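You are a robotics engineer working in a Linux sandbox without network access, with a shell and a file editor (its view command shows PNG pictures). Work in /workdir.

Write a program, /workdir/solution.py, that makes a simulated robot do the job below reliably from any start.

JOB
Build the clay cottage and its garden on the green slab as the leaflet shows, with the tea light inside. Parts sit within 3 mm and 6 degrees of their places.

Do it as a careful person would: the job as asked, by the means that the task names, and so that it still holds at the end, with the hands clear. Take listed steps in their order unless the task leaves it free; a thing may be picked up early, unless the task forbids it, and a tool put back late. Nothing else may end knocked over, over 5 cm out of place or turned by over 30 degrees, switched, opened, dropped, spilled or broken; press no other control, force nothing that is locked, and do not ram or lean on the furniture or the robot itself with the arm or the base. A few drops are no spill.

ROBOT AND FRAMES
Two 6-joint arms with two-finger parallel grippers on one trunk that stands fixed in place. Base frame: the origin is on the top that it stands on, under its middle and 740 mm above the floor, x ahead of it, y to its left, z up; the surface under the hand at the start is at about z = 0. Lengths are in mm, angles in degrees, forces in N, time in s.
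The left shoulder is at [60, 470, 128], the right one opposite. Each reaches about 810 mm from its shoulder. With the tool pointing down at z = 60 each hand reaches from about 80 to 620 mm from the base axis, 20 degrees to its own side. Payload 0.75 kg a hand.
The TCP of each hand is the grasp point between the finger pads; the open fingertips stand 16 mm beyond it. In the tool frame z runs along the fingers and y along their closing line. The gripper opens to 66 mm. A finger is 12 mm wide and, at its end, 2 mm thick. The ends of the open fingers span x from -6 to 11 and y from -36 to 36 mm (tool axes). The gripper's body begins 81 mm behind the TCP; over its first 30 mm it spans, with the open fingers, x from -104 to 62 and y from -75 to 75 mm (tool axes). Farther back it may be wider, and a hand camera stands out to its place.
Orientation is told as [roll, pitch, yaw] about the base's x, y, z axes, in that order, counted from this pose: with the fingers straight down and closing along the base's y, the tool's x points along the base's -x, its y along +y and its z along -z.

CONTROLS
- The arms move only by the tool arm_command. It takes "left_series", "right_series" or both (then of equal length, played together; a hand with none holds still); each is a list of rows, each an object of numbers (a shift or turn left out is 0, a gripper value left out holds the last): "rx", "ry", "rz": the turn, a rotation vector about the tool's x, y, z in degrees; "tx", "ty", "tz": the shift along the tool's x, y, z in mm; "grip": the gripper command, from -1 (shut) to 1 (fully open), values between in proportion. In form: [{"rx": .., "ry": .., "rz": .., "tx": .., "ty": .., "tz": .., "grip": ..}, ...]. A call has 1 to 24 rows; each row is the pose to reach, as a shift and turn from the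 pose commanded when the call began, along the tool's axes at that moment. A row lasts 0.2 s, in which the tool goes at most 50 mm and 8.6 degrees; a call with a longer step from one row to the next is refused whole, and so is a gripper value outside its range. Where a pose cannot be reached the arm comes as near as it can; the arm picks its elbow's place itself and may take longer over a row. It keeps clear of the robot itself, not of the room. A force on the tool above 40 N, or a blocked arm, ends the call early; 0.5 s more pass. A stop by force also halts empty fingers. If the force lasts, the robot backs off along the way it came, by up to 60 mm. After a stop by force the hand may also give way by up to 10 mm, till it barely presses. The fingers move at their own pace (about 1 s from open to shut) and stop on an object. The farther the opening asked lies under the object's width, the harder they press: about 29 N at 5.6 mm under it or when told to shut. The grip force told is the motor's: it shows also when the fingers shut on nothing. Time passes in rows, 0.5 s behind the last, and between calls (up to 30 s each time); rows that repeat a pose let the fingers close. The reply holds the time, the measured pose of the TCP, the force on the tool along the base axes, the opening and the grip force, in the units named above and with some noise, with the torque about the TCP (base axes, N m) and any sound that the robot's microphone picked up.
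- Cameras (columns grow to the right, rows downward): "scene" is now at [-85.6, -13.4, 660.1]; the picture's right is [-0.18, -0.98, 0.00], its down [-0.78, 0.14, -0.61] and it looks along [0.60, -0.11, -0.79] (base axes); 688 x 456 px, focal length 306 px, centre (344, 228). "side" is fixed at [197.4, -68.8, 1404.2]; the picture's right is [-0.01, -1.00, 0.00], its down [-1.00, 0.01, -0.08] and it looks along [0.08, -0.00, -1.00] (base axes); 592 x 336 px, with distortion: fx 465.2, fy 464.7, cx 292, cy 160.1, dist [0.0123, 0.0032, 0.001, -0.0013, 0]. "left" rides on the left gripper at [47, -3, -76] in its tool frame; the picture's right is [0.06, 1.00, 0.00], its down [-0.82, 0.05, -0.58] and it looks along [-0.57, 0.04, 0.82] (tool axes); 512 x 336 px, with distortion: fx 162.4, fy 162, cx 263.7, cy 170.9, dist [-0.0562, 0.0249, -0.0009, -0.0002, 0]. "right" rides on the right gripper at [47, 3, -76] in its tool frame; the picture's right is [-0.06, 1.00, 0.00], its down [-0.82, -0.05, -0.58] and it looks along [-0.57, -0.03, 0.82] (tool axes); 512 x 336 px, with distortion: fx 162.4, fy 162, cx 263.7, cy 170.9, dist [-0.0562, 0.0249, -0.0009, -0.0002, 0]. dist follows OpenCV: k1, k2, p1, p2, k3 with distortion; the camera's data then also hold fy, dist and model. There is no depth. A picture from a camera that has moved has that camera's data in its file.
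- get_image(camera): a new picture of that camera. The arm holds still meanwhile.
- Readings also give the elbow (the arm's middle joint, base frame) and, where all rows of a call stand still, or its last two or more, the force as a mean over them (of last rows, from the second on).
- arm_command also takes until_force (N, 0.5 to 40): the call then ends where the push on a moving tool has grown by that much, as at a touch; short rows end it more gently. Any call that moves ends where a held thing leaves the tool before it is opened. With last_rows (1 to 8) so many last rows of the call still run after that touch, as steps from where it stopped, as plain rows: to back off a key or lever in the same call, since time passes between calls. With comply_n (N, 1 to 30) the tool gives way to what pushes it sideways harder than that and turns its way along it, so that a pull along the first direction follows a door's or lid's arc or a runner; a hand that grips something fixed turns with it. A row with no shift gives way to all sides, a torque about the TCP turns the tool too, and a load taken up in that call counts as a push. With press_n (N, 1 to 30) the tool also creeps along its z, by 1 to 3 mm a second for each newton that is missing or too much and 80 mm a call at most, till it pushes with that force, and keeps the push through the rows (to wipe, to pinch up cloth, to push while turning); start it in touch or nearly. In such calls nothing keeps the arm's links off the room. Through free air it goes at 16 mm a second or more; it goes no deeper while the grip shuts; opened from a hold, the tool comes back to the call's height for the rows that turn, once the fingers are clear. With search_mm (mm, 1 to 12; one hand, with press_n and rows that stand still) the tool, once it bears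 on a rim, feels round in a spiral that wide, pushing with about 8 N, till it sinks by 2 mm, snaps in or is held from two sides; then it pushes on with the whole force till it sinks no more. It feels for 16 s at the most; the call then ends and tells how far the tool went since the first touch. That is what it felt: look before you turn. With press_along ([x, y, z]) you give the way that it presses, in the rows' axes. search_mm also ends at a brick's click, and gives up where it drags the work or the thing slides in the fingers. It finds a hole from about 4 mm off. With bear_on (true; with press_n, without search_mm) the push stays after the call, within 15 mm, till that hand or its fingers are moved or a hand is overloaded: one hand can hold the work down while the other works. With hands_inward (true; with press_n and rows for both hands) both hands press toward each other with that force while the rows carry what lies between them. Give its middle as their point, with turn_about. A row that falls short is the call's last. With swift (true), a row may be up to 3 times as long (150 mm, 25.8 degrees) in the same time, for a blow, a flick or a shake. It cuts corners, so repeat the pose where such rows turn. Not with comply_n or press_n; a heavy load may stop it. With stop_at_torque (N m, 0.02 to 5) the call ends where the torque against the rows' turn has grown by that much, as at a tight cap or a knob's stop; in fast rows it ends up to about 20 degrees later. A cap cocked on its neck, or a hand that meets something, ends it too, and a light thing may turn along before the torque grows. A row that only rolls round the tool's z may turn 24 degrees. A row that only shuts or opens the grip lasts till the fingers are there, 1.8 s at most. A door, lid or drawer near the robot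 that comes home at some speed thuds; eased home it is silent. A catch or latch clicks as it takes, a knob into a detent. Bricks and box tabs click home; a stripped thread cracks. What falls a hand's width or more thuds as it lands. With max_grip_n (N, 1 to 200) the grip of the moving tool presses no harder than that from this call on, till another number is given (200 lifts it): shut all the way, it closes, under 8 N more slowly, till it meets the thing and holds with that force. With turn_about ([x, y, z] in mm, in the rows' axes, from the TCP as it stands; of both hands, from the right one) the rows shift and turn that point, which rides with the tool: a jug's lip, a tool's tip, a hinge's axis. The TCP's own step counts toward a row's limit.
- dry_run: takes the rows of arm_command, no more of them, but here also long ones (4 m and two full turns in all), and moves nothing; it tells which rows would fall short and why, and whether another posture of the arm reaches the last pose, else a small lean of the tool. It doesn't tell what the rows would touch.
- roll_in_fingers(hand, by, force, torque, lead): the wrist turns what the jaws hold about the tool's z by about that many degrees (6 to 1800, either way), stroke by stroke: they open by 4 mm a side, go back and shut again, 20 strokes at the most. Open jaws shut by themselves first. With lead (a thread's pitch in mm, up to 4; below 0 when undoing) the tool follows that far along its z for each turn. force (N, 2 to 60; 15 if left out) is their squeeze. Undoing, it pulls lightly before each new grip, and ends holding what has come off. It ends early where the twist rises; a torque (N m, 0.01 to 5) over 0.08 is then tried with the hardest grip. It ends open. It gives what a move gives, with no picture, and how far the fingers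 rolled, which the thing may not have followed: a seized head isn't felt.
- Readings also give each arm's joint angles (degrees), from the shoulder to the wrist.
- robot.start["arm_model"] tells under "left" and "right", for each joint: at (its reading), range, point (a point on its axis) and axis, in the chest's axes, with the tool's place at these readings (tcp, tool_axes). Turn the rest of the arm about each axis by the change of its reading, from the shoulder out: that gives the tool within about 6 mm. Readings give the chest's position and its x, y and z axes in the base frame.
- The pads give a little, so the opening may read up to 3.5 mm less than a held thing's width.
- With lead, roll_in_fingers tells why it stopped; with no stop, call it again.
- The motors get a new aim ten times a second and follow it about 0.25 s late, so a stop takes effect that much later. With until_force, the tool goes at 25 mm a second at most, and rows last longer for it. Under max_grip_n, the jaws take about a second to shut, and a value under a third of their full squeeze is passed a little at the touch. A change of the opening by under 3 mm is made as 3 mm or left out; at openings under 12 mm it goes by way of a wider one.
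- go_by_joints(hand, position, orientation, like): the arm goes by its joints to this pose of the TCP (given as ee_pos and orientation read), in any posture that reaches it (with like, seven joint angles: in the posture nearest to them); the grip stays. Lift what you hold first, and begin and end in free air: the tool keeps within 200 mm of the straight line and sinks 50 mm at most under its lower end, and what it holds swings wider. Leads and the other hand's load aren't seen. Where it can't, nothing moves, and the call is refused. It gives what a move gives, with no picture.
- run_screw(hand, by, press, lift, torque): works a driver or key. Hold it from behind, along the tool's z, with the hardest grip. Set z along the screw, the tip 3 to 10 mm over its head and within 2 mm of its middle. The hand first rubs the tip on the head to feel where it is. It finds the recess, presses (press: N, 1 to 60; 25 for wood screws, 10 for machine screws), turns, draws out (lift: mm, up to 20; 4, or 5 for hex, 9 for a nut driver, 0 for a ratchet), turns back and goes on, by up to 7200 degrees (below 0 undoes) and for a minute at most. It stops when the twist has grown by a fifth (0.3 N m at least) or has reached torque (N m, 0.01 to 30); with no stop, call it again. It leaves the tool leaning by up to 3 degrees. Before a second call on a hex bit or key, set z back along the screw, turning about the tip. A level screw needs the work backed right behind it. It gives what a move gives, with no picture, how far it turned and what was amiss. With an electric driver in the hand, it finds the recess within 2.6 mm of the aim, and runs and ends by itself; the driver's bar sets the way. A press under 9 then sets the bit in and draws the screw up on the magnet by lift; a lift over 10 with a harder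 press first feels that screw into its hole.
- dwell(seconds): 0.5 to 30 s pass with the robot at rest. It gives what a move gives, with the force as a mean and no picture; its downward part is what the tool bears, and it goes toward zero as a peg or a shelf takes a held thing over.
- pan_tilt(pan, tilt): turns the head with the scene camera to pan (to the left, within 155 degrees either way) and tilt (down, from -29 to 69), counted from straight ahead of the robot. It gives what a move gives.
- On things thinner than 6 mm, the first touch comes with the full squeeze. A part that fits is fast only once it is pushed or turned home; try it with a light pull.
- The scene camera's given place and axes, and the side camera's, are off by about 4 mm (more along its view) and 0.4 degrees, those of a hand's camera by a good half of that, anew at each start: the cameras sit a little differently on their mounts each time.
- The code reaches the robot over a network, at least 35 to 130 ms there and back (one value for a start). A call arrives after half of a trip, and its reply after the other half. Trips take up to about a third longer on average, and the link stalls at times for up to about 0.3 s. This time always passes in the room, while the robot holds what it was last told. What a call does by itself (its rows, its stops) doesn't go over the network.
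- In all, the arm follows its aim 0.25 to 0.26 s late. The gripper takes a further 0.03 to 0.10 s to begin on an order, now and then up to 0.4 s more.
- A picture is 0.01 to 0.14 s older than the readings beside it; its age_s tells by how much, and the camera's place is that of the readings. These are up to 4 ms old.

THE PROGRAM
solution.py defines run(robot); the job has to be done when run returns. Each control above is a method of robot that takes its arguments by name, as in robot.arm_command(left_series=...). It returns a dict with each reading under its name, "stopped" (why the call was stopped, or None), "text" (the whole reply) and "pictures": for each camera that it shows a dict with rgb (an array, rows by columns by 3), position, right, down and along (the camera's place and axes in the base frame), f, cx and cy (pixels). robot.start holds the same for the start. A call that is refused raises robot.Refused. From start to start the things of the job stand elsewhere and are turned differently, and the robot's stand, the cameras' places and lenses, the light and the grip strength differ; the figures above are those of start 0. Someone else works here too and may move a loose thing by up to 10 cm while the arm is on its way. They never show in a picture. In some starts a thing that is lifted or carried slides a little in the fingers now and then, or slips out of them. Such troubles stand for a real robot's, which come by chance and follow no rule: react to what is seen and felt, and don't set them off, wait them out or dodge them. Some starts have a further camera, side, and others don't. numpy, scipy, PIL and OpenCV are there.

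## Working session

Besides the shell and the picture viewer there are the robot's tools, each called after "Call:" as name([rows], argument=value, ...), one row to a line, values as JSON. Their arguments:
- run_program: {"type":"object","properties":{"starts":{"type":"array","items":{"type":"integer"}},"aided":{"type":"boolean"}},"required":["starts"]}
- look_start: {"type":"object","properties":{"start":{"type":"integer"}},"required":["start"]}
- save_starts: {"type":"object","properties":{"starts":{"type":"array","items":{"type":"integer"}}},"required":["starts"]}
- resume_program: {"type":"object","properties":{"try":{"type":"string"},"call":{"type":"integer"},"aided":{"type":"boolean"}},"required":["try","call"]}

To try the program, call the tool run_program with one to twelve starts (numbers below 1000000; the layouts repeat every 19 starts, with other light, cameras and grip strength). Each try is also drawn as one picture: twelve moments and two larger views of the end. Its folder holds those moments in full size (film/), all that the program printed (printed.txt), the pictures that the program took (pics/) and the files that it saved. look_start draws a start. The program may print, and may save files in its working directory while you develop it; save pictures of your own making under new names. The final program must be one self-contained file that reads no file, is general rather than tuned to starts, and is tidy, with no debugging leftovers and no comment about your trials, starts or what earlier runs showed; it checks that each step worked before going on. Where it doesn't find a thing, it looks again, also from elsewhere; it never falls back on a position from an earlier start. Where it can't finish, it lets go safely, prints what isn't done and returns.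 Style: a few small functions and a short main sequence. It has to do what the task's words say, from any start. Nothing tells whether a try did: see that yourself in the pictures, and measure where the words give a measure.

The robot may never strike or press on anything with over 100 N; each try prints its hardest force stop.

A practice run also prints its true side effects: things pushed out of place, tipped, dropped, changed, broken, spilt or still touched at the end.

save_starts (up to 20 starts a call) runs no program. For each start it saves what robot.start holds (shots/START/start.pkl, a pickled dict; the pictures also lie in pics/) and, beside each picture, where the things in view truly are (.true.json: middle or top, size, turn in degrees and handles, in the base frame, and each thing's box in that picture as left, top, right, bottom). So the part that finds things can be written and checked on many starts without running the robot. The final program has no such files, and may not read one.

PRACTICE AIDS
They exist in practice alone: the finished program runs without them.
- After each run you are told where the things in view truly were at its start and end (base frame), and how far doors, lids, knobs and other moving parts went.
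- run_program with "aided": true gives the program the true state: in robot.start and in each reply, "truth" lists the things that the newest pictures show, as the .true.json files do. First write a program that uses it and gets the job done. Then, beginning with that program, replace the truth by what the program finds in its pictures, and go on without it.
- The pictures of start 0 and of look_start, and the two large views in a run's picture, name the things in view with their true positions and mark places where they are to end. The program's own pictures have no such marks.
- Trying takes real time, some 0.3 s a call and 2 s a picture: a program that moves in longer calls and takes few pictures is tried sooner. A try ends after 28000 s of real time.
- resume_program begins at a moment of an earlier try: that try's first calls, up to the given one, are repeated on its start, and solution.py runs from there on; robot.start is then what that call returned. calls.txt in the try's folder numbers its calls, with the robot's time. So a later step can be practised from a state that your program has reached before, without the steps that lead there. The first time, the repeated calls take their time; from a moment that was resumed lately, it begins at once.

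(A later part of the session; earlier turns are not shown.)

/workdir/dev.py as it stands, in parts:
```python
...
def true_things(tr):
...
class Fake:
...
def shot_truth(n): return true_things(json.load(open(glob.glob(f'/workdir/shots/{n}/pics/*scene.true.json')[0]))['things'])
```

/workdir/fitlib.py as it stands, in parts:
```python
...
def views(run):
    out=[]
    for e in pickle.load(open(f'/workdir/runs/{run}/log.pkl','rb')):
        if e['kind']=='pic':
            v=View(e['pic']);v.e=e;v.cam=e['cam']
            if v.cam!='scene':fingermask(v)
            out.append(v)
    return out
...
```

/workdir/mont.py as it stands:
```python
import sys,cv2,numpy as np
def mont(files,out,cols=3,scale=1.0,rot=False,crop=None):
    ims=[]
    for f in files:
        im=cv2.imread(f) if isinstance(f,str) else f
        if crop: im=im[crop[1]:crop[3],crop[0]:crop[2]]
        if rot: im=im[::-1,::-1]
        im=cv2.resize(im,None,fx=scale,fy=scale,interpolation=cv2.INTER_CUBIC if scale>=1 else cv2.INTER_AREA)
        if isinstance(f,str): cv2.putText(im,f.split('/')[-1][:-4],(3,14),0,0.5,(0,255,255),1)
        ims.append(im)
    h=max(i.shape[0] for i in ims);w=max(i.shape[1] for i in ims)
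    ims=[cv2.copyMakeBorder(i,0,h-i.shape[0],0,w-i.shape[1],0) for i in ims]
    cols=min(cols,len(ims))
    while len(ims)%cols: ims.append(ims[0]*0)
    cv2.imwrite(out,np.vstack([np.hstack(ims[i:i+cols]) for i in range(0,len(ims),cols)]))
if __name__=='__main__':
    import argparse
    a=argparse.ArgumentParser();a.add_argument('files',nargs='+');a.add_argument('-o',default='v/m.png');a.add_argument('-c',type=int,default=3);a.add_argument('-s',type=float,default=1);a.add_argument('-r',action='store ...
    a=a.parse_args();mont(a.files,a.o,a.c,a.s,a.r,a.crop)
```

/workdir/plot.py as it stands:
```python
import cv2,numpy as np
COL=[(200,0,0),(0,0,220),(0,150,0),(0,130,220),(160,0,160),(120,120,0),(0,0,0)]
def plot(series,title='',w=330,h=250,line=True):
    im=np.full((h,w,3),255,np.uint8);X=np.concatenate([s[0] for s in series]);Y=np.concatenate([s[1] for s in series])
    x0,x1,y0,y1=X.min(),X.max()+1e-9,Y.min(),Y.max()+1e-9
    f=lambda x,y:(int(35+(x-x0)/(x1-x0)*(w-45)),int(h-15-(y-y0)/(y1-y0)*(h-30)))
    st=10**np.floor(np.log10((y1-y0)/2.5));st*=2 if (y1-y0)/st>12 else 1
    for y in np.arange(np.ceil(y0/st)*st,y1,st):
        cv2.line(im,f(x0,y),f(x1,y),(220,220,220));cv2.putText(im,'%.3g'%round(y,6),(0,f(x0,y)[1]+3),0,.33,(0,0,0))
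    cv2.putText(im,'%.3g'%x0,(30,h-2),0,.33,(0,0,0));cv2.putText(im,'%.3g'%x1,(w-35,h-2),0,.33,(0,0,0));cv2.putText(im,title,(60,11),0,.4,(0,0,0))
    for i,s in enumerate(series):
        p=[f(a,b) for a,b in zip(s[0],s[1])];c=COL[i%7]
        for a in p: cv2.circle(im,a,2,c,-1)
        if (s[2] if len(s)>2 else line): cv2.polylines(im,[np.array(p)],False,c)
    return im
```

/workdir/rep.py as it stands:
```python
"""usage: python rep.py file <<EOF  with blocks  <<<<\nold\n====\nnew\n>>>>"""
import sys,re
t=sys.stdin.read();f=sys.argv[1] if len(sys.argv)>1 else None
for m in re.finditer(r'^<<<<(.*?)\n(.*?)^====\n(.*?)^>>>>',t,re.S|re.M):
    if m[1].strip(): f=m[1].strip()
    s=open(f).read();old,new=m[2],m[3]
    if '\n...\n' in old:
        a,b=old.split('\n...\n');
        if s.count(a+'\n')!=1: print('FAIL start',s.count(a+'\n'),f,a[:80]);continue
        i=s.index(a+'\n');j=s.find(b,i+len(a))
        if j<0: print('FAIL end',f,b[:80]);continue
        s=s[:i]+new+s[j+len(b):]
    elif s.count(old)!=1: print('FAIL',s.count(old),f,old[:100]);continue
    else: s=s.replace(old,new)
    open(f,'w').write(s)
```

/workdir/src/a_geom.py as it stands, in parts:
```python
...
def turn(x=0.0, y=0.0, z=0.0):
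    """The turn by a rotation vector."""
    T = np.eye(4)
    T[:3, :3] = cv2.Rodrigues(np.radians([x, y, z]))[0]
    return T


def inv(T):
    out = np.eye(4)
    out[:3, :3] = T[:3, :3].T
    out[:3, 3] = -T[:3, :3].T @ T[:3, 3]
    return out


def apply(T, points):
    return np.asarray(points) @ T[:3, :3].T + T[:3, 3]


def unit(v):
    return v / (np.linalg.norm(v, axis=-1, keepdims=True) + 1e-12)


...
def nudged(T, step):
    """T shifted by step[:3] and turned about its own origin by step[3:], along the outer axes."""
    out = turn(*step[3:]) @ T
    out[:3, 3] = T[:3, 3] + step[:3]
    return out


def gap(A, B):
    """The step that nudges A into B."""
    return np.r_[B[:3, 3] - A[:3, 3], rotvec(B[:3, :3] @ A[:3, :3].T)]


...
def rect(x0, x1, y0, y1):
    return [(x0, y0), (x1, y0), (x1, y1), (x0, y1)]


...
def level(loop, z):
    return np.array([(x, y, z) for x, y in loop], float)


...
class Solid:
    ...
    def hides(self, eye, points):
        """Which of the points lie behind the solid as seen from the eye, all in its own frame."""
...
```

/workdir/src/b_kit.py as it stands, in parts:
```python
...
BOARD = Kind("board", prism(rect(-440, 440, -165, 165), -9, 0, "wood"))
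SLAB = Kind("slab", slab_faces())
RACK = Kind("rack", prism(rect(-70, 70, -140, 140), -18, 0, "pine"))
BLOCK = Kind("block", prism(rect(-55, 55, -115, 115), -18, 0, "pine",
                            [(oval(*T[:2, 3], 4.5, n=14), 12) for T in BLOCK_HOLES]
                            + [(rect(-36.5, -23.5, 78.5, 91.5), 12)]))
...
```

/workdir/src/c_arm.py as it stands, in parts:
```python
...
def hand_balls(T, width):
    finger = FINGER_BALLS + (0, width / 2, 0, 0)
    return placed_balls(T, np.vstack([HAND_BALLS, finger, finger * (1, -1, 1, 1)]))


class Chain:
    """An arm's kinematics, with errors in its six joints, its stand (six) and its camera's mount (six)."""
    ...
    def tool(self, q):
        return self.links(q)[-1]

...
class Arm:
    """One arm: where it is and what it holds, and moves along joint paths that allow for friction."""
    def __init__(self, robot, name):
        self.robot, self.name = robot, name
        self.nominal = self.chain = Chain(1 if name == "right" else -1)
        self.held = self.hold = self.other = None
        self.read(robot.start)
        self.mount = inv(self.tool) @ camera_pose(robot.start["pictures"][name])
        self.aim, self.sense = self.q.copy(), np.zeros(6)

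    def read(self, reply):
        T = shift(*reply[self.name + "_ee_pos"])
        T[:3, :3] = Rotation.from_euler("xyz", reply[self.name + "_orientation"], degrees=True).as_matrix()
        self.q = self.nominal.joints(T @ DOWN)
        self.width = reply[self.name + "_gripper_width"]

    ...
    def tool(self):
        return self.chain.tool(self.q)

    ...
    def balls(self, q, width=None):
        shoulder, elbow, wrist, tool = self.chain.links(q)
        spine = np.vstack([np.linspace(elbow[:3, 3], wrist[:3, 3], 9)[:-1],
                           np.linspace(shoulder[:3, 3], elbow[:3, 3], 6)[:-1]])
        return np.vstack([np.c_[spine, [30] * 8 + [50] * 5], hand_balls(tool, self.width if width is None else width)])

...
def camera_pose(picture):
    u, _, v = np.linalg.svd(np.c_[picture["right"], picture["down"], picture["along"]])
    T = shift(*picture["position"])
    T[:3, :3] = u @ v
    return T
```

View /workdir/runs/008_start12/film.png

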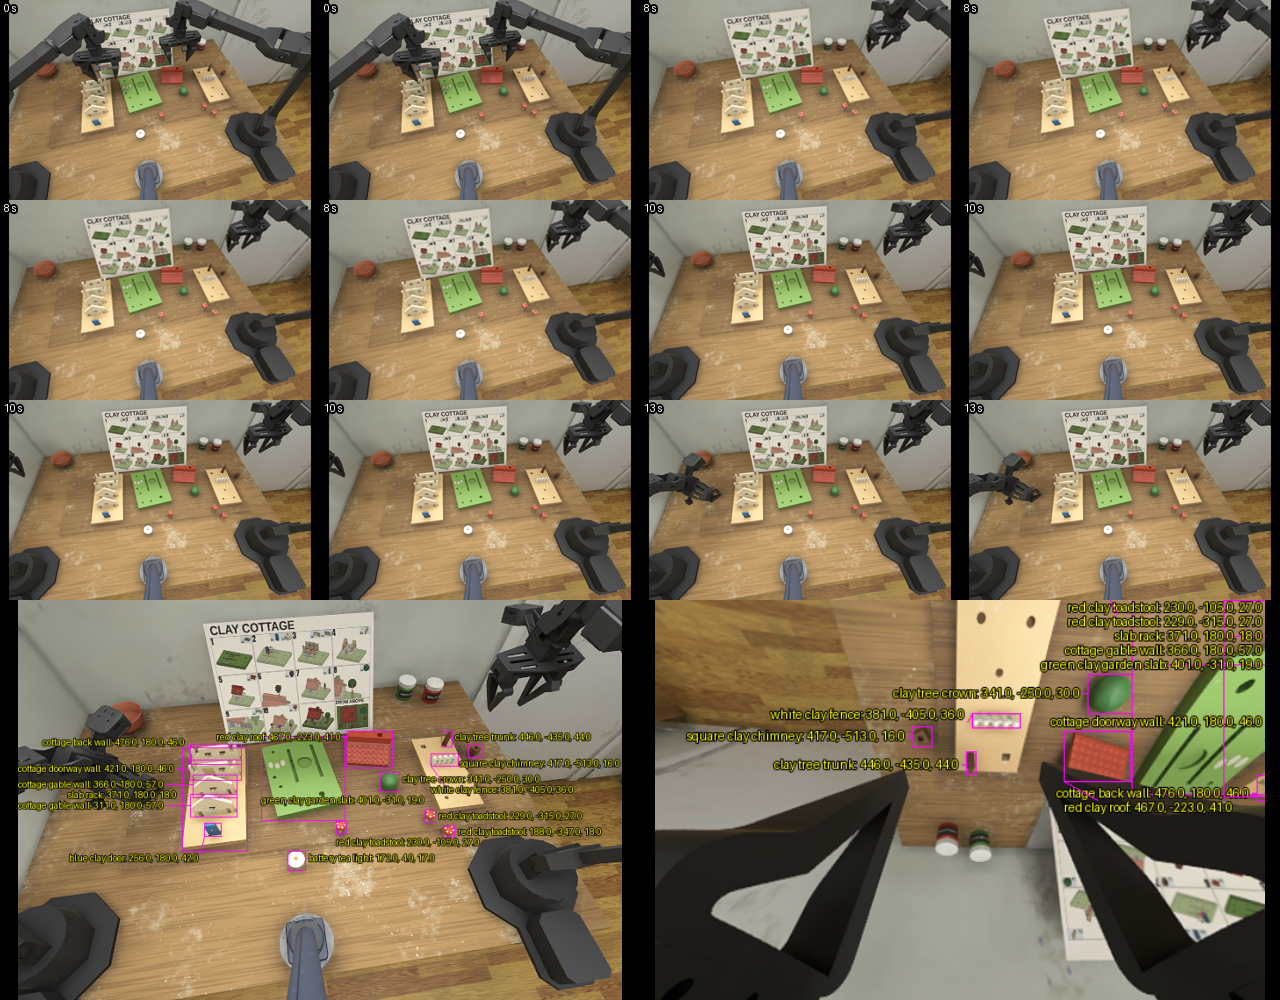

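```bash
cd /workdir && python rep.py <<'E'
<<<< src/c_arm.py
        spine = np.vstack([np.linspace(elbow[:3, 3], wrist[:3, 3], 9)[:-1],
...
        return np.vstack([np.c_[spine, [30] * 8 + [50] * 5], hand_balls(tool, self.width if width is None else width)])
====
        crook = apply(elbow @ turn(y=-q[2]), (-60, 0, 0))
        spine = np.vstack([np.linspace(elbow[:3, 3], wrist[:3, 3], 9)[:-1], np.linspace(shoulder[:3, 3], crook, 5)])
        return np.vstack([np.c_[spine, [32] * 8 + [48] * 5], hand_balls(tool, self.width if width is None else width)])
>>>>
E
cat > src/d_view.py <<'E'


# ---------------------------------------------------------------- pictures

FINGER_SECTIONS = [(16, -1.5, 9, 0.3, 3), (-39, -18, 20, 6, 22), (-46, -20, 26.5, 6.5, 25), (-53, -23, 27.5, 7, 26),
                   (-59, -22, 24, 7.5, 26), (-61, -17, 18, 7.5, 25), (-84, -17, 18, 7.5, 25)]


class Edges:
    """Points on the edges of a thing that a picture should show: in space, in the picture, the way
    across the edge out of the face that shows, that face's paint, and whether the edge is an outline."""

    def __init__(self, *columns):
        self.columns = columns
        self.points, self.pixels, self.across, self.paints, self.outline = columns

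    def __len__(self):
        return len(self.points)

    def only(self, keep):
        return Edges(*(column[keep] for column in self.columns))


class View:
    """A picture with its camera's pose, and what of the robot stands in its way."""

    def __init__(self, picture, T, balls=()):
        self.image, self.T, self.balls = picture["rgb"].astype(np.float32), T, np.reshape(balls, (-1, 4))
        self.focal = np.array([picture["f"], picture.get("fy", picture["f"])])
        self.centre = np.array([picture["cx"], picture["cy"]]) - 0.5
        self.distortion = np.array(picture.get("dist", np.zeros(5)), float)
        self.size = np.array(self.image.shape[1::-1])
        self.mask = np.pad(np.zeros(self.size[::-1] - 6, np.uint8), 3, constant_values=1)

    def mask_fingers(self, lens, width, margin):
        for side in (-1, 1):
            rings = [level(rect(x0 - margin, x1 + margin, side * (width / 2 + y0 - margin),
                                side * (width / 2 + y1 + margin)), z) for z, x0, x1, y0, y1 in FINGER_SECTIONS]
            for pair in zip(rings, rings[1:]):
                corners = self.pixels(apply(inv(lens), np.vstack(pair))).round().astype(np.int32)
                cv2.fillConvexPoly(self.mask, cv2.convexHull(corners), 1)
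        self.mask = cv2.dilate(self.mask, np.ones((5, 5)))

    def pixels(self, local):
        x, y = (local[:, :2] / np.maximum(local[:, 2:], 1)).T
        k1, k2, p1, p2, k3 = self.distortion
        r = np.minimum(x * x + y * y, 5)
        gain = 1 + r * (k1 + r * (k2 + r * k3))
        bent = x * gain + 2 * p1 * x * y + p2 * (r + 2 * x * x), y * gain + p1 * (r + 2 * y * y) + 2 * p2 * x * y
        return np.stack(bent, 1) * self.focal + self.centre

    def project(self, points):
        return self.pixels(apply(inv(self.T), np.reshape(points, (-1, 3))))

    def at_height(self, pixels, z):
        flat = cv2.undistortPoints(((pixels - self.centre) / self.focal).reshape(-1, 1, 2), np.eye(3), self.distortion)
        rays = np.c_[flat[:, 0], np.ones(len(flat))] @ self.T[:3, :3].T
        return self.T[:3, 3] + rays * (z - self.T[2, 3]) / np.minimum(rays[:, 2:], -1e-3)

    def shows(self, points, things):
        eye = self.T[:3, 3]
        column, row = self.project(points).round().clip(0, self.size - 1).astype(int).T
        seen = self.mask[row, column] == 0
        for thing in things:
            if seen.any():
                back = inv(thing.T)
                seen[seen] = ~thing.solid.hides(apply(back, eye), apply(back, points[seen]))
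        centres = self.balls[:, :3] - eye
        along = unit(points - eye) @ centres.T
        nearest = along.clip(0, np.linalg.norm(points - eye, axis=1, keepdims=True))
        off = (centres ** 2).sum(1) + nearest * (nearest - 2 * along)
        return seen & (off > (self.balls[:, 3] + 2) ** 2).all(1)

    def edges(self, thing, others=(), spacing=2.0):
        solid, local = thing.solid, inv(self.T) @ thing.T
        front = (solid.normals @ inv(local)[:3, 3] > solid.offsets)[solid.sides]
        outline = front[:, 0] != front[:, 1]
        pieces = np.flatnonzero(outline | (solid.sharp & front[:, 0]))
        a, b = (apply(local, end[pieces]) for end in solid.pieces)
        chords = self.pixels(b) - self.pixels(a)
        lengths = np.linalg.norm(chords, axis=1) * (np.minimum(a[:, 2], b[:, 2]) > 15)
        total = np.r_[0, np.cumsum(lengths)]
        marks = np.arange(spacing / 2, total[-1], spacing)
        j = np.searchsorted(total, marks) - 1
        points = apply(self.T, a[j] + (b - a)[j] * ((marks - total[j]) / lengths[j])[:, None])
        second = ~front[pieces[j], 0]
        across = unit(chords)[j, ::-1] * np.where(second[:, None], (1, -1), (-1, 1))
        paints = solid.colours[solid.sides[pieces[j], second.astype(int)]]
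        edges = Edges(points, self.project(points), across, paints, outline[pieces[j]])
        return edges.only(self.shows(points, [thing] + [other for other in others if other is not thing]))


def sample(image, pixels):
    """The image's values at an array of places, whose last axis is (column, row)."""
    places = pixels.astype(np.float32).reshape(len(pixels), -1, 2)
    values = cv2.remap(image, places, None, cv2.INTER_CUBIC, borderMode=cv2.BORDER_REPLICATE)
    return values.reshape(pixels.shape[:-1] + image.shape[2:])
E
python rep.py src/a_geom.py <<'E'
<<<<
        self.corners, self.ends, self.owner = a, b, owner
...
        self.normals = unit(self.sums @ np.cross(a, b))
        first = np.searchsorted(owner, np.arange(len(faces)))
====
        first = np.searchsorted(owner, np.arange(len(faces)))
        self.corners, self.owner = a, owner
        self.colours = np.array([colour for _, colour in faces])
        self.normals = unit(np.add.reduceat(np.cross(a, b), first))
>>>>
<<<<
        self.edge = np.repeat(edges, counts)
...
        self.sides = np.c_[owner[self.edge], owner[twin[self.edge]]]
====
        edges = np.repeat(edges, counts)
        self.pieces = [a[edges] + (b - a)[edges] * np.concatenate([(np.arange(n) + end) / n for n in counts])[:, None]
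                       for end in (0, 1)]
        self.sides = np.c_[owner[edges], owner[twin[edges]]]
>>>>
<<<<
        painted = np.array([self.colours[i] != self.colours[j] for i, j in self.sides])
...
        self.dots = dots[np.unique(np.round(dots / 4), axis=0, return_index=True)[1]]
====
        self.sharp = (bend < 0.75) | (self.colours[self.sides[:, 0]] != self.colours[self.sides[:, 1]])
        dots = np.vstack([a, self.pieces[0]])
        self.dots = dots[np.unique(np.round(dots / 4), axis=0, return_index=True)[1]]
>>>>
<<<<
from scipy import ndimage, optimize, sparse
====
from scipy import ndimage, optimize
>>>>
E
cat >> dev.py <<'E'
import os
from mont import mont
from plot import plot
def load(run):
    s,L=pickle.load(open(f'/workdir/runs/{run}/log.pkl','rb'))
    F=sorted((f for f in glob.glob(f'/workdir/runs/{run}/pics/*.png') if '/000_' not in f),key=lambda f:int(f.split('/')[-1].split('_')[0]));i=0
    for n,kw,o in L:
        for c,p in o.get('pictures',{}).items():
            if i<len(F):
                assert c in F[i].split('/')[-1],(c,F[i]);p['file']=F[i];i+=1
    return s,L
def withrgb(p): return dict(p,rgb=cv2.imread(p['file'])[...,::-1].copy())
def run_views(run):
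    s,L=load(run);r=type('R',(),dict(start=s));A={h:Arm(r,h) for h in('left','right')};V=[]
    for n,kw,o in L:
        if 'left_ee_pos' in o:
            for a in A.values(): a.read(o)
        if n=='get_image':
            c=kw['camera'];p=withrgb(o['pictures'][c])
            if c=='scene': v=View(p,camera_pose(p))
            else: a=A[c];v=View(p,a.tool@a.lens);v.mask_fingers(a.lens,a.width,3);v.q=a.q
            v.cam=c;v.truth=o.get('truth');v.pic=p;V.append(v)
    return A,V
def overlay(v,things,sc=2,box=None,others=(),col=(255,0,255)):
    im=v.image.astype(np.uint8)[...,::-1].copy();im[cv2.morphologyEx(v.mask,cv2.MORPH_GRADIENT,np.ones((2,2)))>0]=(255,255,0)
    im=cv2.resize(im,None,fx=sc,fy=sc,interpolation=cv2.INTER_CUBIC)
    for t in things:
        for u in v.edges(t,list(things)+list(others),3/sc).pixels: cv2.circle(im,tuple(int(round(x)) for x in (u+.5)*sc-.5),0,col,-1)
    if box is not None:
        m=300*sc;im=cv2.copyMakeBorder(im,m,m,m,m,0);b=(np.clip(box,-290,900)*sc).astype(int)+m;im=im[b[1]:b[3],b[0]:b[2]]
    return np.ascontiguousarray(im[::-1,::-1]) if v.size[0]==512 else im
E
cat > t9.py <<'E'
from dev import *
A,V=run_views('007_start3');th=true_things(V[0].truth)
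mont([overlay(V[i],th,1) for i in (0,1,4,12,19,22)],'v/a.png',3)
# colours in the scene shots
S={}
for n in range(20):
    p=Fake(n).start['pictures']['scene'];v=View(p,camera_pose(p));th=shot_truth(n)
    sl=[t for t in th if t.kind is SLAB][0];e=v.edges(sl);g=v.image[...,1]-v.image[...,0];e=e.only(e.outline)
    sh=np.array([(a,b) for a in np.arange(-8,8,.5) for b in np.arange(-8,8,.5)])
    sc=(sample(g,(e.pixels-e.across)[None]+sh[:,None])-sample(g,(e.pixels+e.across)[None]+sh[:,None])).sum(1);v.centre+=sh[sc.argmax()]
    G=np.array([(x,y,0) for x in range(100,200,5) for y in range(-300,300,10)]);wood=np.median(sample(v.image,v.project(G)),0)
    S.setdefault('wood',[]).append((wood,wood))
    for t in th:
        if t.tilt or t.kind is BOARD: continue
        e=v.edges(t,th,1)
        for c in set(e.paints): S.setdefault(t.kind.name+':'+c,[]).append((np.median(sample(v.image,(e.pixels-1.5*e.across)[e.paints==c]),0),wood))
f=lambda c:np.c_[np.log(c[:,0]/c[:,1]),np.log(c[:,2]/c[:,1]),np.log(c.mean(1))]
for k,l in S.items():
    c,w=np.array(l).transpose(1,0,2)+8;print('%-22s'%k,(c.mean(0)-8).round(),f(c).mean(0),f(c).std(0),(f(c)-f(w)).std(0))
E
python t9.py
```

```text
wood                   [179. 143.  96.] [ 0.21 -0.38  4.99] [0.04 0.03 0.09] [0. 0. 0.]
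slab:lawn              [121. 152.  80.] [-0.21 -0.59  4.83] [0.04 0.03 0.11] [0.01 0.02 0.07]
tea light:flame        [197. 167. 121.] [ 0.16 -0.31  5.13] [0.05 0.09 0.11] [0.03 0.08 0.12]
tea light:white        [153. 132. 106.] [ 0.14 -0.21  4.92] [0.04 0.06 0.12] [0.03 0.07 0.15]
back wall:cream        [171. 157. 126.] [ 0.08 -0.21  5.07] [0.04 0.03 0.11] [0.02 0.01 0.1 ]
doorway wall:cream     [184. 167. 133.] [ 0.09 -0.22  5.13] [0.04 0.03 0.1 ] [0.01 0.01 0.06]
door:blue              [107. 130. 142.] [-0.19  0.08  4.9 ] [0.09 0.11 0.12] [0.07 0.09 0.11]
rack:pine              [144. 113.  73.] [ 0.23 -0.41  4.76] [0.04 0.04 0.11] [0.02 0.03 0.08]
block:pine             [147. 117.  77.] [ 0.22 -0.39  4.8 ] [0.04 0.05 0.1 ] [0.01 0.03 0.07]
gable:cream            [209. 190. 155.] [ 0.09 -0.2   5.26] [0.04 0.04 0.1 ] [0.02 0.02 0.08]
roof:tile              [131.  59.  42.] [ 0.73 -0.31  4.44] [0.07 0.04 0.12] [0.05 0.02 0.08]
chimney:brown          [74. 51. 31.] [ 0.32 -0.42  4.08] [0.08 0.09 0.16] [0.08 0.08 0.13]
trunk:bark             [87. 60. 36.] [ 0.34 -0.46  4.22] [0.06 0.07 0.17] [0.04 0.05 0.13]
crown:leaf             [70. 96. 53.] [-0.29 -0.54  4.39] [0.08 0.04 0.1 ] [0.05 0.02 0.05]
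fence:white            [192. 174. 150.] [ 0.09 -0.14  5.19] [0.04 0.03 0.09] [0.01 0.01 0.06]
toadstool:red          [173.  89.  69.] [ 0.64 -0.23  4.77] [0.1  0.06 0.13] [0.1  0.06 0.13]
toadstool:white        [156. 116.  93.] [ 0.31 -0.22  4.85] [0.17 0.08 0.2 ] [0.16 0.07 0.19]
```

View /workdir/v/a.png

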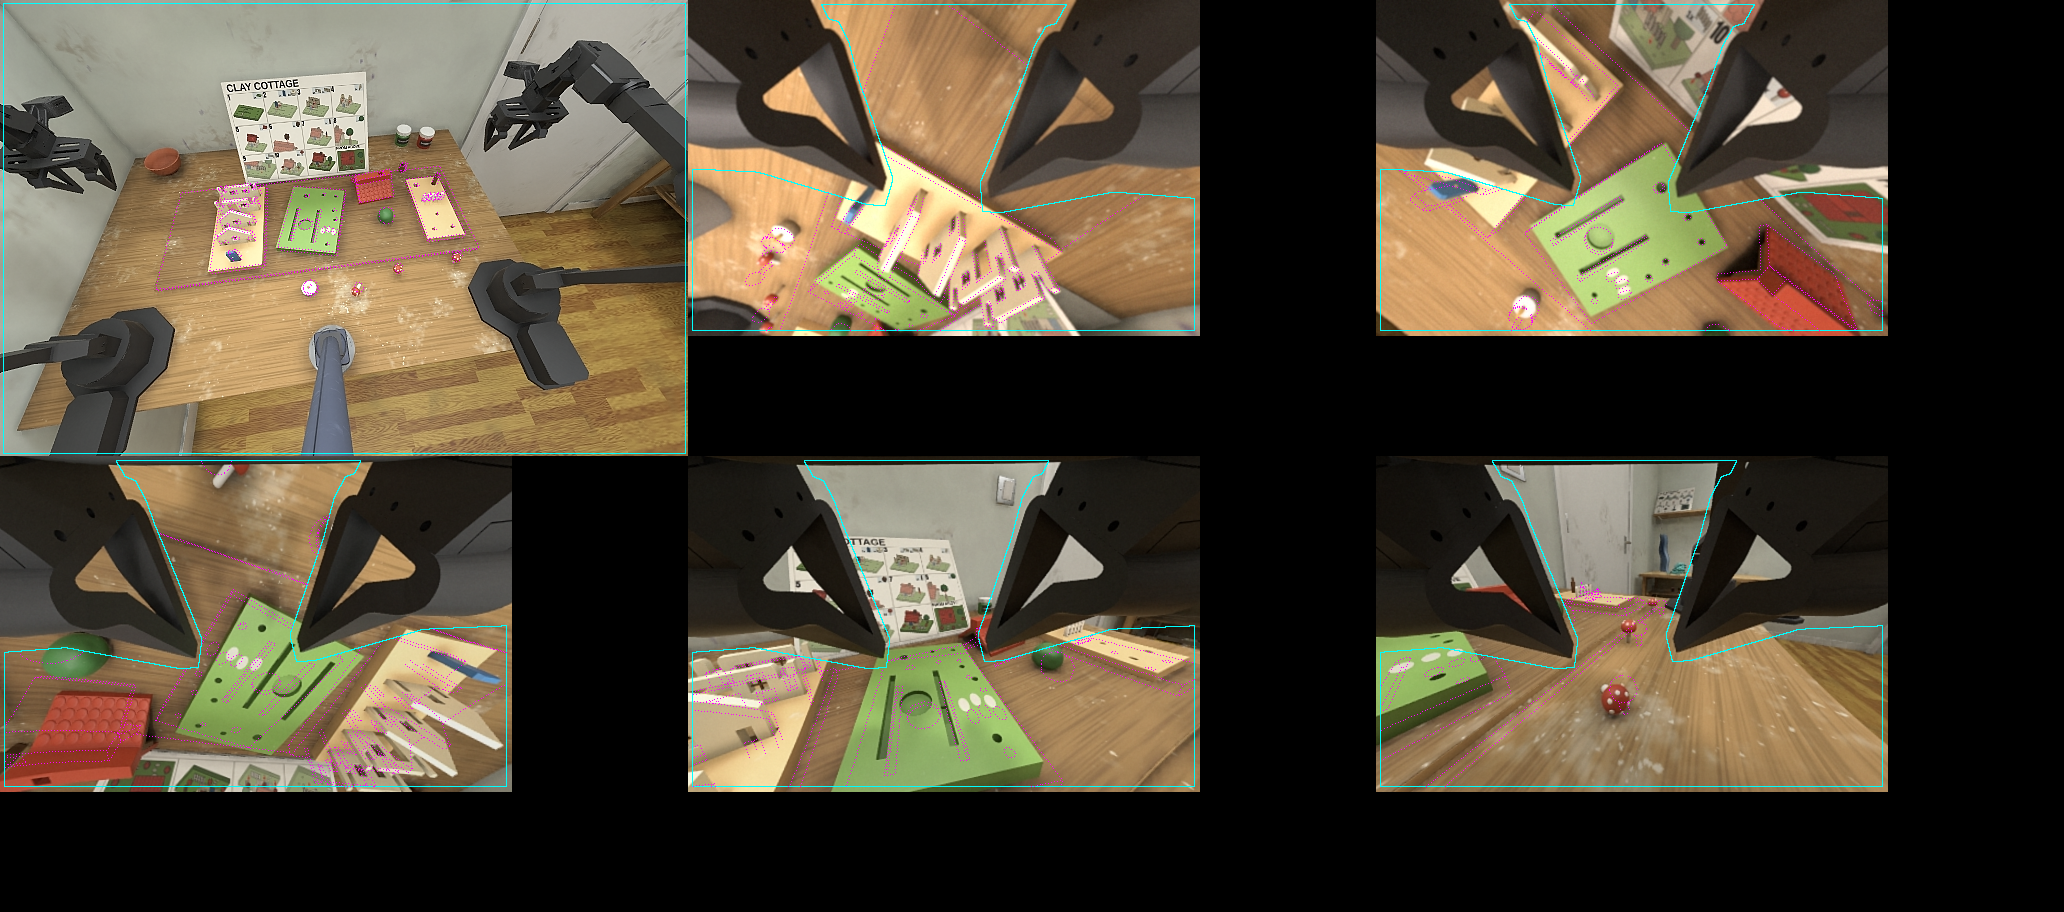

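```bash
cd /workdir && cat > src/e_fit.py <<'E'


# ---------------------------------------------------------------- fitting shapes to pictures

def slack(sideways, height=0.0, tilt=0.0, spin=0.0):
    """How far a pose may be off, as columns of nudges."""
    return np.diag([sideways, sideways, height, tilt, tilt, spin]).astype(float)


def find_edges(view, edges, reach):
    """How far across each edge point the picture has an edge, and how much that is worth."""
    steps = np.arange(-np.ceil(2 * reach) - 2, np.ceil(2 * reach) + 2.1, 0.5)
    line = edges.pixels[:, None] + steps[:, None] * edges.across[:, None]
    beside = edges.across[:, None, ::-1] * (0.8, -0.8)
    profile = sum(sample(view.image, line + k * beside) for k in (-1, 0, 1)) / 3
    slope = 2 * np.linalg.norm(ndimage.gaussian_filter1d(profile, 1.0, axis=1, order=1), axis=2)
    before, here, after = slope[:, :-2], slope[:, 1:-1], slope[:, 2:]
    merit = ((here >= before) & (here > after) & (here > 4)) * np.minimum(here, 40)
    merit *= np.exp(-0.5 * (steps[1:-1] / (1.5 * reach)) ** 2)
    best = np.arange(len(edges)), merit.argmax(1)
    curve = np.minimum(before[best] - 2 * here[best] + after[best], -1e-3)
    offset = steps[1:-1][best[1]] + (0.25 * (before[best] - after[best]) / curve).clip(-0.5, 0.5)
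    return offset, (merit[best] > 0) * np.minimum(here[best] / 16, 1)


def fit(views, things, slacks, others=(), reaches=(3, 2, 1.5, 1, 1)):
    """Moves the things and views that have slack till the things' edges lie on those in the pictures."""
    place = {item: slice(6 * i, 6 * i + 6) for i, item in enumerate(slacks)}
    first = {item: item.T for item in slacks}
    state = np.zeros(6 * len(slacks))
    for reach in reaches:
        blocks = []
        for view, thing in itertools.product(views, things):
            edges = view.edges(thing, {*things, *others})
            if len(edges) < 6:
                continue
            pull = np.stack([((view.project(edges.points + 0.01 * axis) - edges.pixels) * edges.across).sum(1)
                             for axis in np.eye(3)], 1) / 0.01
            rows = np.zeros((len(edges), len(state)))
            for item, sign in ((thing, 1), (view, -1)):
                if item in slacks:
                    lever = np.radians(np.cross(edges.points - item.T[:3, 3], pull))
                    rows[:, place[item]] = sign * np.c_[pull, lever] @ slacks[item]
            bias = np.c_[0.25 * edges.outline, 0.07 * edges.across]
            blocks.append((rows, bias, *find_edges(view, edges, reach), np.zeros(len(edges))))
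        step = np.zeros(len(state))
        for _ in range(4):
            normal, right = np.eye(len(state)), -state
            for rows, bias, offset, worth, shared in blocks:
                rest = offset - rows @ step
                weight = worth / (0.25 * reach ** 2 + (rest - shared) ** 2)
                blame = np.linalg.solve(np.eye(3) + (bias.T * weight) @ bias, bias.T * weight)
                shared[:] = bias @ (blame @ rest)
                weighted = (rows - bias @ (blame @ rows)).T * weight
                normal, right = normal + weighted @ rows, right + weighted @ offset
            step = np.linalg.solve(normal, right)
        state += step
        for item in slacks:
            item.T = nudged(first[item], slacks[item] @ state[place[item]])


def contrast(view, edges, shifts, blur):
    """How much of an edge the picture has at each edge point, from 0 to 1, for each set of shifts."""
    soft = cv2.GaussianBlur(view.image, (0, 0), blur)
    gx, gy = (sample(cv2.Sobel(soft, -1, *order) / 8, edges.pixels + shifts) for order in ((1, 0), (0, 1)))
    nx, ny = edges.across.T[..., None]
    return (np.linalg.norm(gx * nx + gy * ny, axis=2) - np.linalg.norm(gx * ny - gy * nx, axis=2)).clip(0, 8) / 8


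def swing(view, things, others, span):
    """Turns a camera by up to span degrees to where the picture's edges agree best with the things'."""
    edges = Edges(*map(np.concatenate, zip(*(view.edges(thing, others, 5).columns for thing in things))))
    if len(edges):
        local = apply(inv(view.T), edges.points)
        turns = [turn(*span * np.array(t)) for t in itertools.product(*[np.linspace(-1, 1, n) for n in (23, 23, 7)])]
        shifts = np.array([view.pixels(local @ T[:3, :3]) for T in turns]) - edges.pixels
        view.T = view.T @ turns[contrast(view, edges, shifts, 1.5).sum(1).argmax()]


def fit_chain(arm, views):
    """Finds the errors of the arm that explain where its camera was for these views."""
    spread = np.repeat([2.0, 6.0, 0.5, 2.5, 0.25], [6, 3, 3, 3, 3])

    def misfit(errors):
        chain, lens = Chain(arm.chain.side, errors), nudged(arm.mount, errors[12:])
        gaps = [gap(chain.tool(view.q) @ lens, view.T) / np.repeat([0.35, 0.12], 3) for view in views]
        return np.concatenate([step / (1 + step @ step / 20) ** 0.3 for step in gaps] + [errors / spread])

    best = optimize.least_squares(misfit, arm.chain.errors, x_scale=spread, max_nfev=25)
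    arm.chain = Chain(arm.chain.side, best.x)
E
python rep.py src/d_view.py <<'E'
<<<<
                   (-59, -22, 24, 7.5, 26), (-61, -17, 18, 7.5, 25), (-84, -17, 18, 7.5, 25)]
====
                   (-59, -22, 24, 7.5, 26), (-61, -17, 18, 7.5, 25), (-80, -17, 18, 7.5, 25), (-80, -19, 18, -40, 42),
                   (-90, -19, 10, -40, 42)]
>>>>
E
cat > t10.py <<'E'
from dev import *
for run in sys.argv[1:]:
    t0=time.time();A,V=run_views(run);th=true_things(V[0].truth);marks=[t for t in th if t.kind in (SLAB,RACK,BLOCK)]
    for h,a in A.items():
        W=[v for v in V if v.cam==h][:9]
        for i,v in enumerate(W):
            v.T=a.chain.tool(v.q)@a.lens;swing(v,marks,th,8 if i<3 else 4);fit([v],marks,{v:slack(6,6,3,3)},th,(6,4,3,2,1.5,1));
            fit_chain(a,W[:i+1])
        for it in range(2):
            for v in W: v.T=a.chain.tool(v.q)@a.lens
            fit(W,marks,{**{v:slack(2,2,1,1) for v in W},**{t:slack(2,0,0,1) for t in marks if t.kind is not SLAB}},th,(2,1,1));fit_chain(a,W)
        G=np.array([gap(a.chain.tool(v.q)@a.lens,v.T) for v in W]);print(run,h,a.chain.errors,'\n   ',G.std(0),abs(G).max(0))
        for v in V:
            if v.cam==h: v.T=a.chain.tool(v.q)@a.lens
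    swing(V[0],marks,th,2);fit(V[:1],marks,{V[0]:slack(5,5,.5,.5)},th);print(gap(camera_pose(V[0].pic),V[0].T),time.time()-t0)
    pickle.dump(([a.chain.errors for a in A.values()],[v.T for v in V],[t.T for t in th]),open(f'runs/{run}/cal.pkl','wb'))
E
export OMP_NUM_THREADS=1; (python t10.py 007_start2 007_start3 008_start4 > o1 & python t10.py 008_start7 008_start17 > o2; wait); cat o1 o2
```

```text
007_start2 left [ 1.1  -0.54  0.09 -2.06 -4.57  1.98 -8.95 10.75  2.62  0.78 -0.53 -0.07  2.16 11.83  6.11 -0.23 -0.09 -0.13] 
    [4.56 1.49 1.29 0.4  0.81 0.14] [13.43  3.35  2.57  0.76  1.79  0.36]
007_start2 right [ 0.2   0.15  0.03 -0.69 -0.21 -2.91 -0.81  0.73  0.89 -0.13 -0.18  0.01  1.38 -0.45 -5.74 -0.17 -0.03 -0.04] 
    [0.14 0.35 0.14 0.05 0.05 0.05] [0.3  0.7  0.38 0.11 0.1  0.1 ]
[ 6.39  2.65 -2.38 -0.23 -0.35 -0.11] 22.719412088394165
007_start3 left [-0.26 -0.4   0.46 -0.08  0.12  2.39  0.36 -1.42  0.7  -0.03  0.18  0.02  4.03 -0.72 -0.04 -0.41  0.25 -0.03] 
    [0.28 0.35 0.29 0.07 0.07 0.07] [0.44 0.51 0.74 0.13 0.14 0.15]
007_start3 right [-0.95  0.25  0.11  4.03  0.23  0.16  2.96 -5.52  0.12  0.35 -0.32 -0.06  2.54  0.37 -3.73 -0.    0.07  0.  ] 
    [0.23 0.16 0.23 0.07 0.05 0.06] [0.48 0.25 0.35 0.19 0.1  0.16]
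[ 2.8  -5.52 -1.28 -0.02 -0.    0.1 ] 16.951659679412842
008_start4 left [ 0.38 -0.26 -0.03 -2.21  2.21  2.57  3.74 -2.86 -0.13  0.2   0.25 -0.02  1.76 -0.39 -4.99 -0.2   0.11 -0.04] 
    [0.2  0.28 0.16 0.04 0.05 0.07] [0.48 0.49 0.32 0.08 0.11 0.14]
008_start4 right [ 0.57 -0.08 -0.13 -0.75 -0.57  2.62  0.1  -1.55  0.83 -0.12  0.19  0.04  1.14 -1.29 -0.52 -0.12 -0.05  0.05] 
    [0.33 0.43 0.71 0.12 0.08 0.05] [0.54 1.22 2.12 0.34 0.16 0.12]
[-0.39  0.57 -1.52 -0.54  0.23  0.36] 14.374067306518555
008_start7 left [-0.57 -0.35  0.36  1.81  0.69  0.13  3.49  1.36  0.74 -0.08  0.19  0.04 -3.2  -0.14  4.67  0.15  0.16  0.  ] 
    [0.37 0.36 0.33 0.09 0.11 0.06] [0.83 0.55 0.71 0.21 0.26 0.13]
008_start7 right [ 0.6   0.28  0.23 -1.72 -1.72  1.31 -3.82  0.59  1.08  0.   -0.28  0.04  5.84 -0.82 -4.89 -0.05 -0.1   0.03] 
    [0.36 0.32 0.56 0.1  0.05 0.06] [0.96 0.77 1.54 0.16 0.08 0.1 ]
[ 2.89  0.14 -5.77 -0.35  0.08  0.03] 17.887563228607178
008_start17 left [-0.78 -0.02 -0.33  3.48  2.38  0.33  8.07  4.33 -0.29 -0.08  0.22  0.05 -1.69 -1.48  1.43  0.12  0.1   0.01] 
    [0.27 0.18 0.18 0.1  0.08 0.05] [0.51 0.3  0.25 0.26 0.16 0.09]
008_start17 right [ 0.28 -0.16  0.11 -1.29 -0.48 -0.03 -2.04  1.42  1.39 -0.02  0.25  0.02 -0.69  0.64 -0.39  0.31 -0.13 -0.01] 
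    [0.29 0.51 0.23 0.19 0.06 0.07] [0.64 1.4  0.37 0.54 0.14 0.15]
[ 2.04  0.73  2.01 -0.11  0.19 -0.  ] 17.991448879241943
```

```bash
cd /workdir && cat >> dev.py <<'E'
def cal_views(run):
    A,V=run_views(run);th=true_things(V[0].truth);E,VT,TT=pickle.load(open(f'/workdir/runs/{run}/cal.pkl','rb'))
    for a,e in zip(A.values(),E): a.chain=Chain(a.chain.side,e)
    for t,T in zip(th+V,TT+VT): t.T=T
    for v in V[1:]: v.mask[3:-3,3:-3]=0;v.mask_fingers(A[v.cam].lens,66,0)
    return A,V,th
E
cat > t11.py <<'E'
from dev import *
A,V,th=cal_views('007_start2');ims=[overlay(V[i],th,1) for i in (1,2,3)]+[overlay(V[12],th,1)]
A,V,th=cal_views('008_start7');ims+=[overlay(V[i],th,1) for i in (3,13)]
mont(ims,'v/a.png',3)
E
python t11.py
```

```text
(no output)
```

View /workdir/v/a.png

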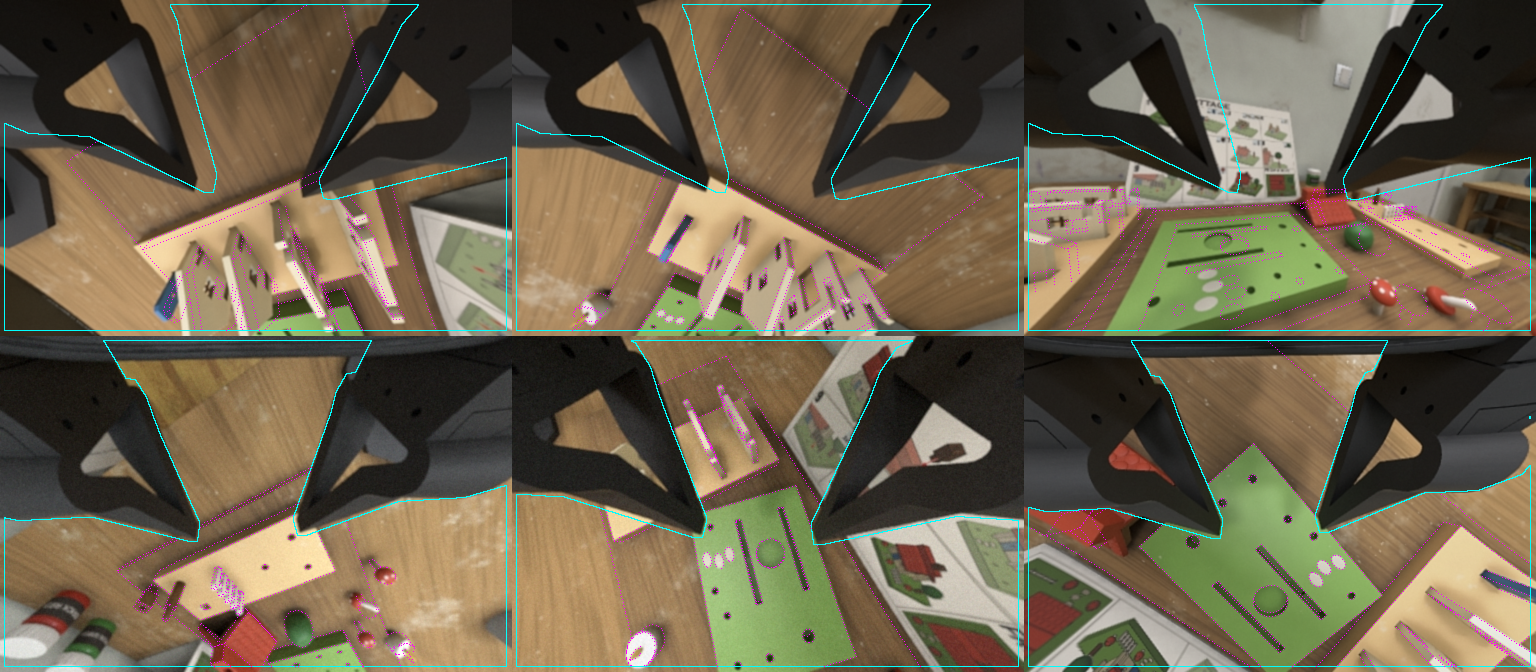

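```bash
cd /workdir && cat > t12.py <<'E'
from dev import *
S={}
f=lambda c:np.c_[np.log(c[:,0]/c[:,1]),np.log(c[:,2]/c[:,1]),np.log(c.mean(1))]
for run in ('007_start2','007_start3','008_start4','008_start7','008_start17'):
    A,V,th=cal_views(run)
    for cam in ('scene','left','right'):
        if run=='007_start2' and cam=='left': continue
        ws=[]
        for v in [v for v in V if v.cam==cam][:13]:
            G=np.array([(x,y,9.5) for x in range(100,500,12) for y in range(-400,400,12)]);G=G[v.shows(G,th)];w=sample(v.image,v.project(G)).clip(0)+8;wood=f(np.median(w,0)[None])[0];ws.append(wood)
            S.setdefault('wood',[]).append(f(w)[::10]-wood)
            for t in th:
                if t.tilt or t.kind is BOARD or cam!='scene' and np.linalg.norm(t.middle-v.T[:3,3])>260: continue
                e=v.edges(t,th,2);e=e.only(e.outline)
                if len(e)==0: continue
                for c in set(e.paints): S.setdefault(t.kind.name+':'+c,[]).append(f(sample(v.image,(e.pixels-2*e.across)[e.paints==c]).clip(0)+8)-wood)
        print(run,cam,np.mean(ws,0),np.std(ws,0))
for k,l in S.items():
    l=np.vstack(l);print('%-22s'%k,len(l),*np.percentile(l,[10,50,90],axis=0).T)
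ks=['wood','chimney:brown','trunk:bark','roof:tile','toadstool:red','fence:white','gable:cream']
L=[np.vstack(S[k]) for k in ks];L=[l[::len(l)//250+1] for l in L]
mont([plot([(l[:,0],l[:,j],False) for l in L],'',600,500) for j in (1,2)],'v/a.png',2)
E
python t12.py
```

```text
007_start2 scene [ 0.17 -0.27  5.01] [0. 0. 0.]
007_start2 right [ 0.19 -0.32  4.88] [0.01 0.02 0.14]
007_start3 scene [ 0.2  -0.36  4.97] [0. 0. 0.]
007_start3 left [ 0.26 -0.37  5.  ] [0.01 0.01 0.11]
007_start3 right [ 0.22 -0.36  4.79] [0.01 0.01 0.14]
008_start4 scene [ 0.18 -0.32  5.03] [0. 0. 0.]
008_start4 left [ 0.19 -0.27  4.91] [0.01 0.01 0.14]
008_start4 right [ 0.17 -0.32  4.94] [0.01 0.01 0.09]
008_start7 scene [ 0.21 -0.36  4.86] [0. 0. 0.]
008_start7 left [ 0.2  -0.33  4.85] [0.01 0.01 0.15]
008_start7 right [ 0.21 -0.3   4.85] [0.02 0.02 0.17]
008_start17 scene [ 0.2  -0.33  4.75] [0. 0. 0.]
008_start17 left [ 0.19 -0.31  4.86] [0.01 0.01 0.08]
008_start17 right [ 0.2  -0.32  4.72] [0.01 0.01 0.2 ]
wood                   5925 [-0.04  0.    0.03] [-0.04  0.    0.06] [-0.34  0.    0.18]
slab:lawn              21568 [-0.44 -0.41 -0.36] [-0.3  -0.23 -0.12] [-0.3   0.09  0.28]
back wall:cream        1505 [-0.18 -0.14 -0.07] [0.03 0.15 0.2 ] [-0.39  0.28  0.51]
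doorway wall:cream     2714 [-0.19 -0.13 -0.05] [-0.    0.12  0.21] [-0.3   0.32  0.58]
door:blue              921 [-0.55 -0.4  -0.16] [0.23 0.48 0.6 ] [-0.5  -0.08  0.36]
rack:pine              4898 [-0.16 -0.04  0.05] [-0.11  0.01  0.08] [-0.64  0.18  0.55]
block:pine             5526 [-0.11 -0.06  0.03] [-0.08  0.03  0.08] [-0.48  0.4   0.6 ]
gable:cream            4719 [-0.19 -0.12 -0.07] [0.03 0.13 0.22] [-0.06  0.37  0.65]
roof:tile              1809 [0.39 0.55 0.65] [-0.06  0.05  0.15] [-0.85 -0.43 -0.08]
chimney:brown          461 [0.04 0.09 0.16] [-0.16 -0.05  0.04] [-1.03 -0.58 -0.27]
trunk:bark             618 [0.02 0.11 0.17] [-0.19 -0.1   0.03] [-1.   -0.55  0.  ]
crown:leaf             1393 [-0.6  -0.48 -0.25] [-0.24 -0.17 -0.1 ] [-0.99 -0.59 -0.11]
fence:white            2902 [-0.17 -0.13 -0.08] [0.12 0.2  0.26] [-0.11  0.33  0.59]
toadstool:red          1792 [0.03 0.49 0.61] [-0.09  0.08  0.24] [-0.73 -0.19  0.26]
toadstool:white        333 [-0.08 -0.03  0.22] [-0.01  0.09  0.17] [-0.64 -0.33  0.06]
tea light:flame        131 [-0.09 -0.01  0.06] [-0.27 -0.12  0.16] [-0.24  0.07  0.28]
tea light:white        588 [-0.21 -0.16 -0.01] [0.04 0.26 0.33] [-0.56  0.39  0.68]
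```

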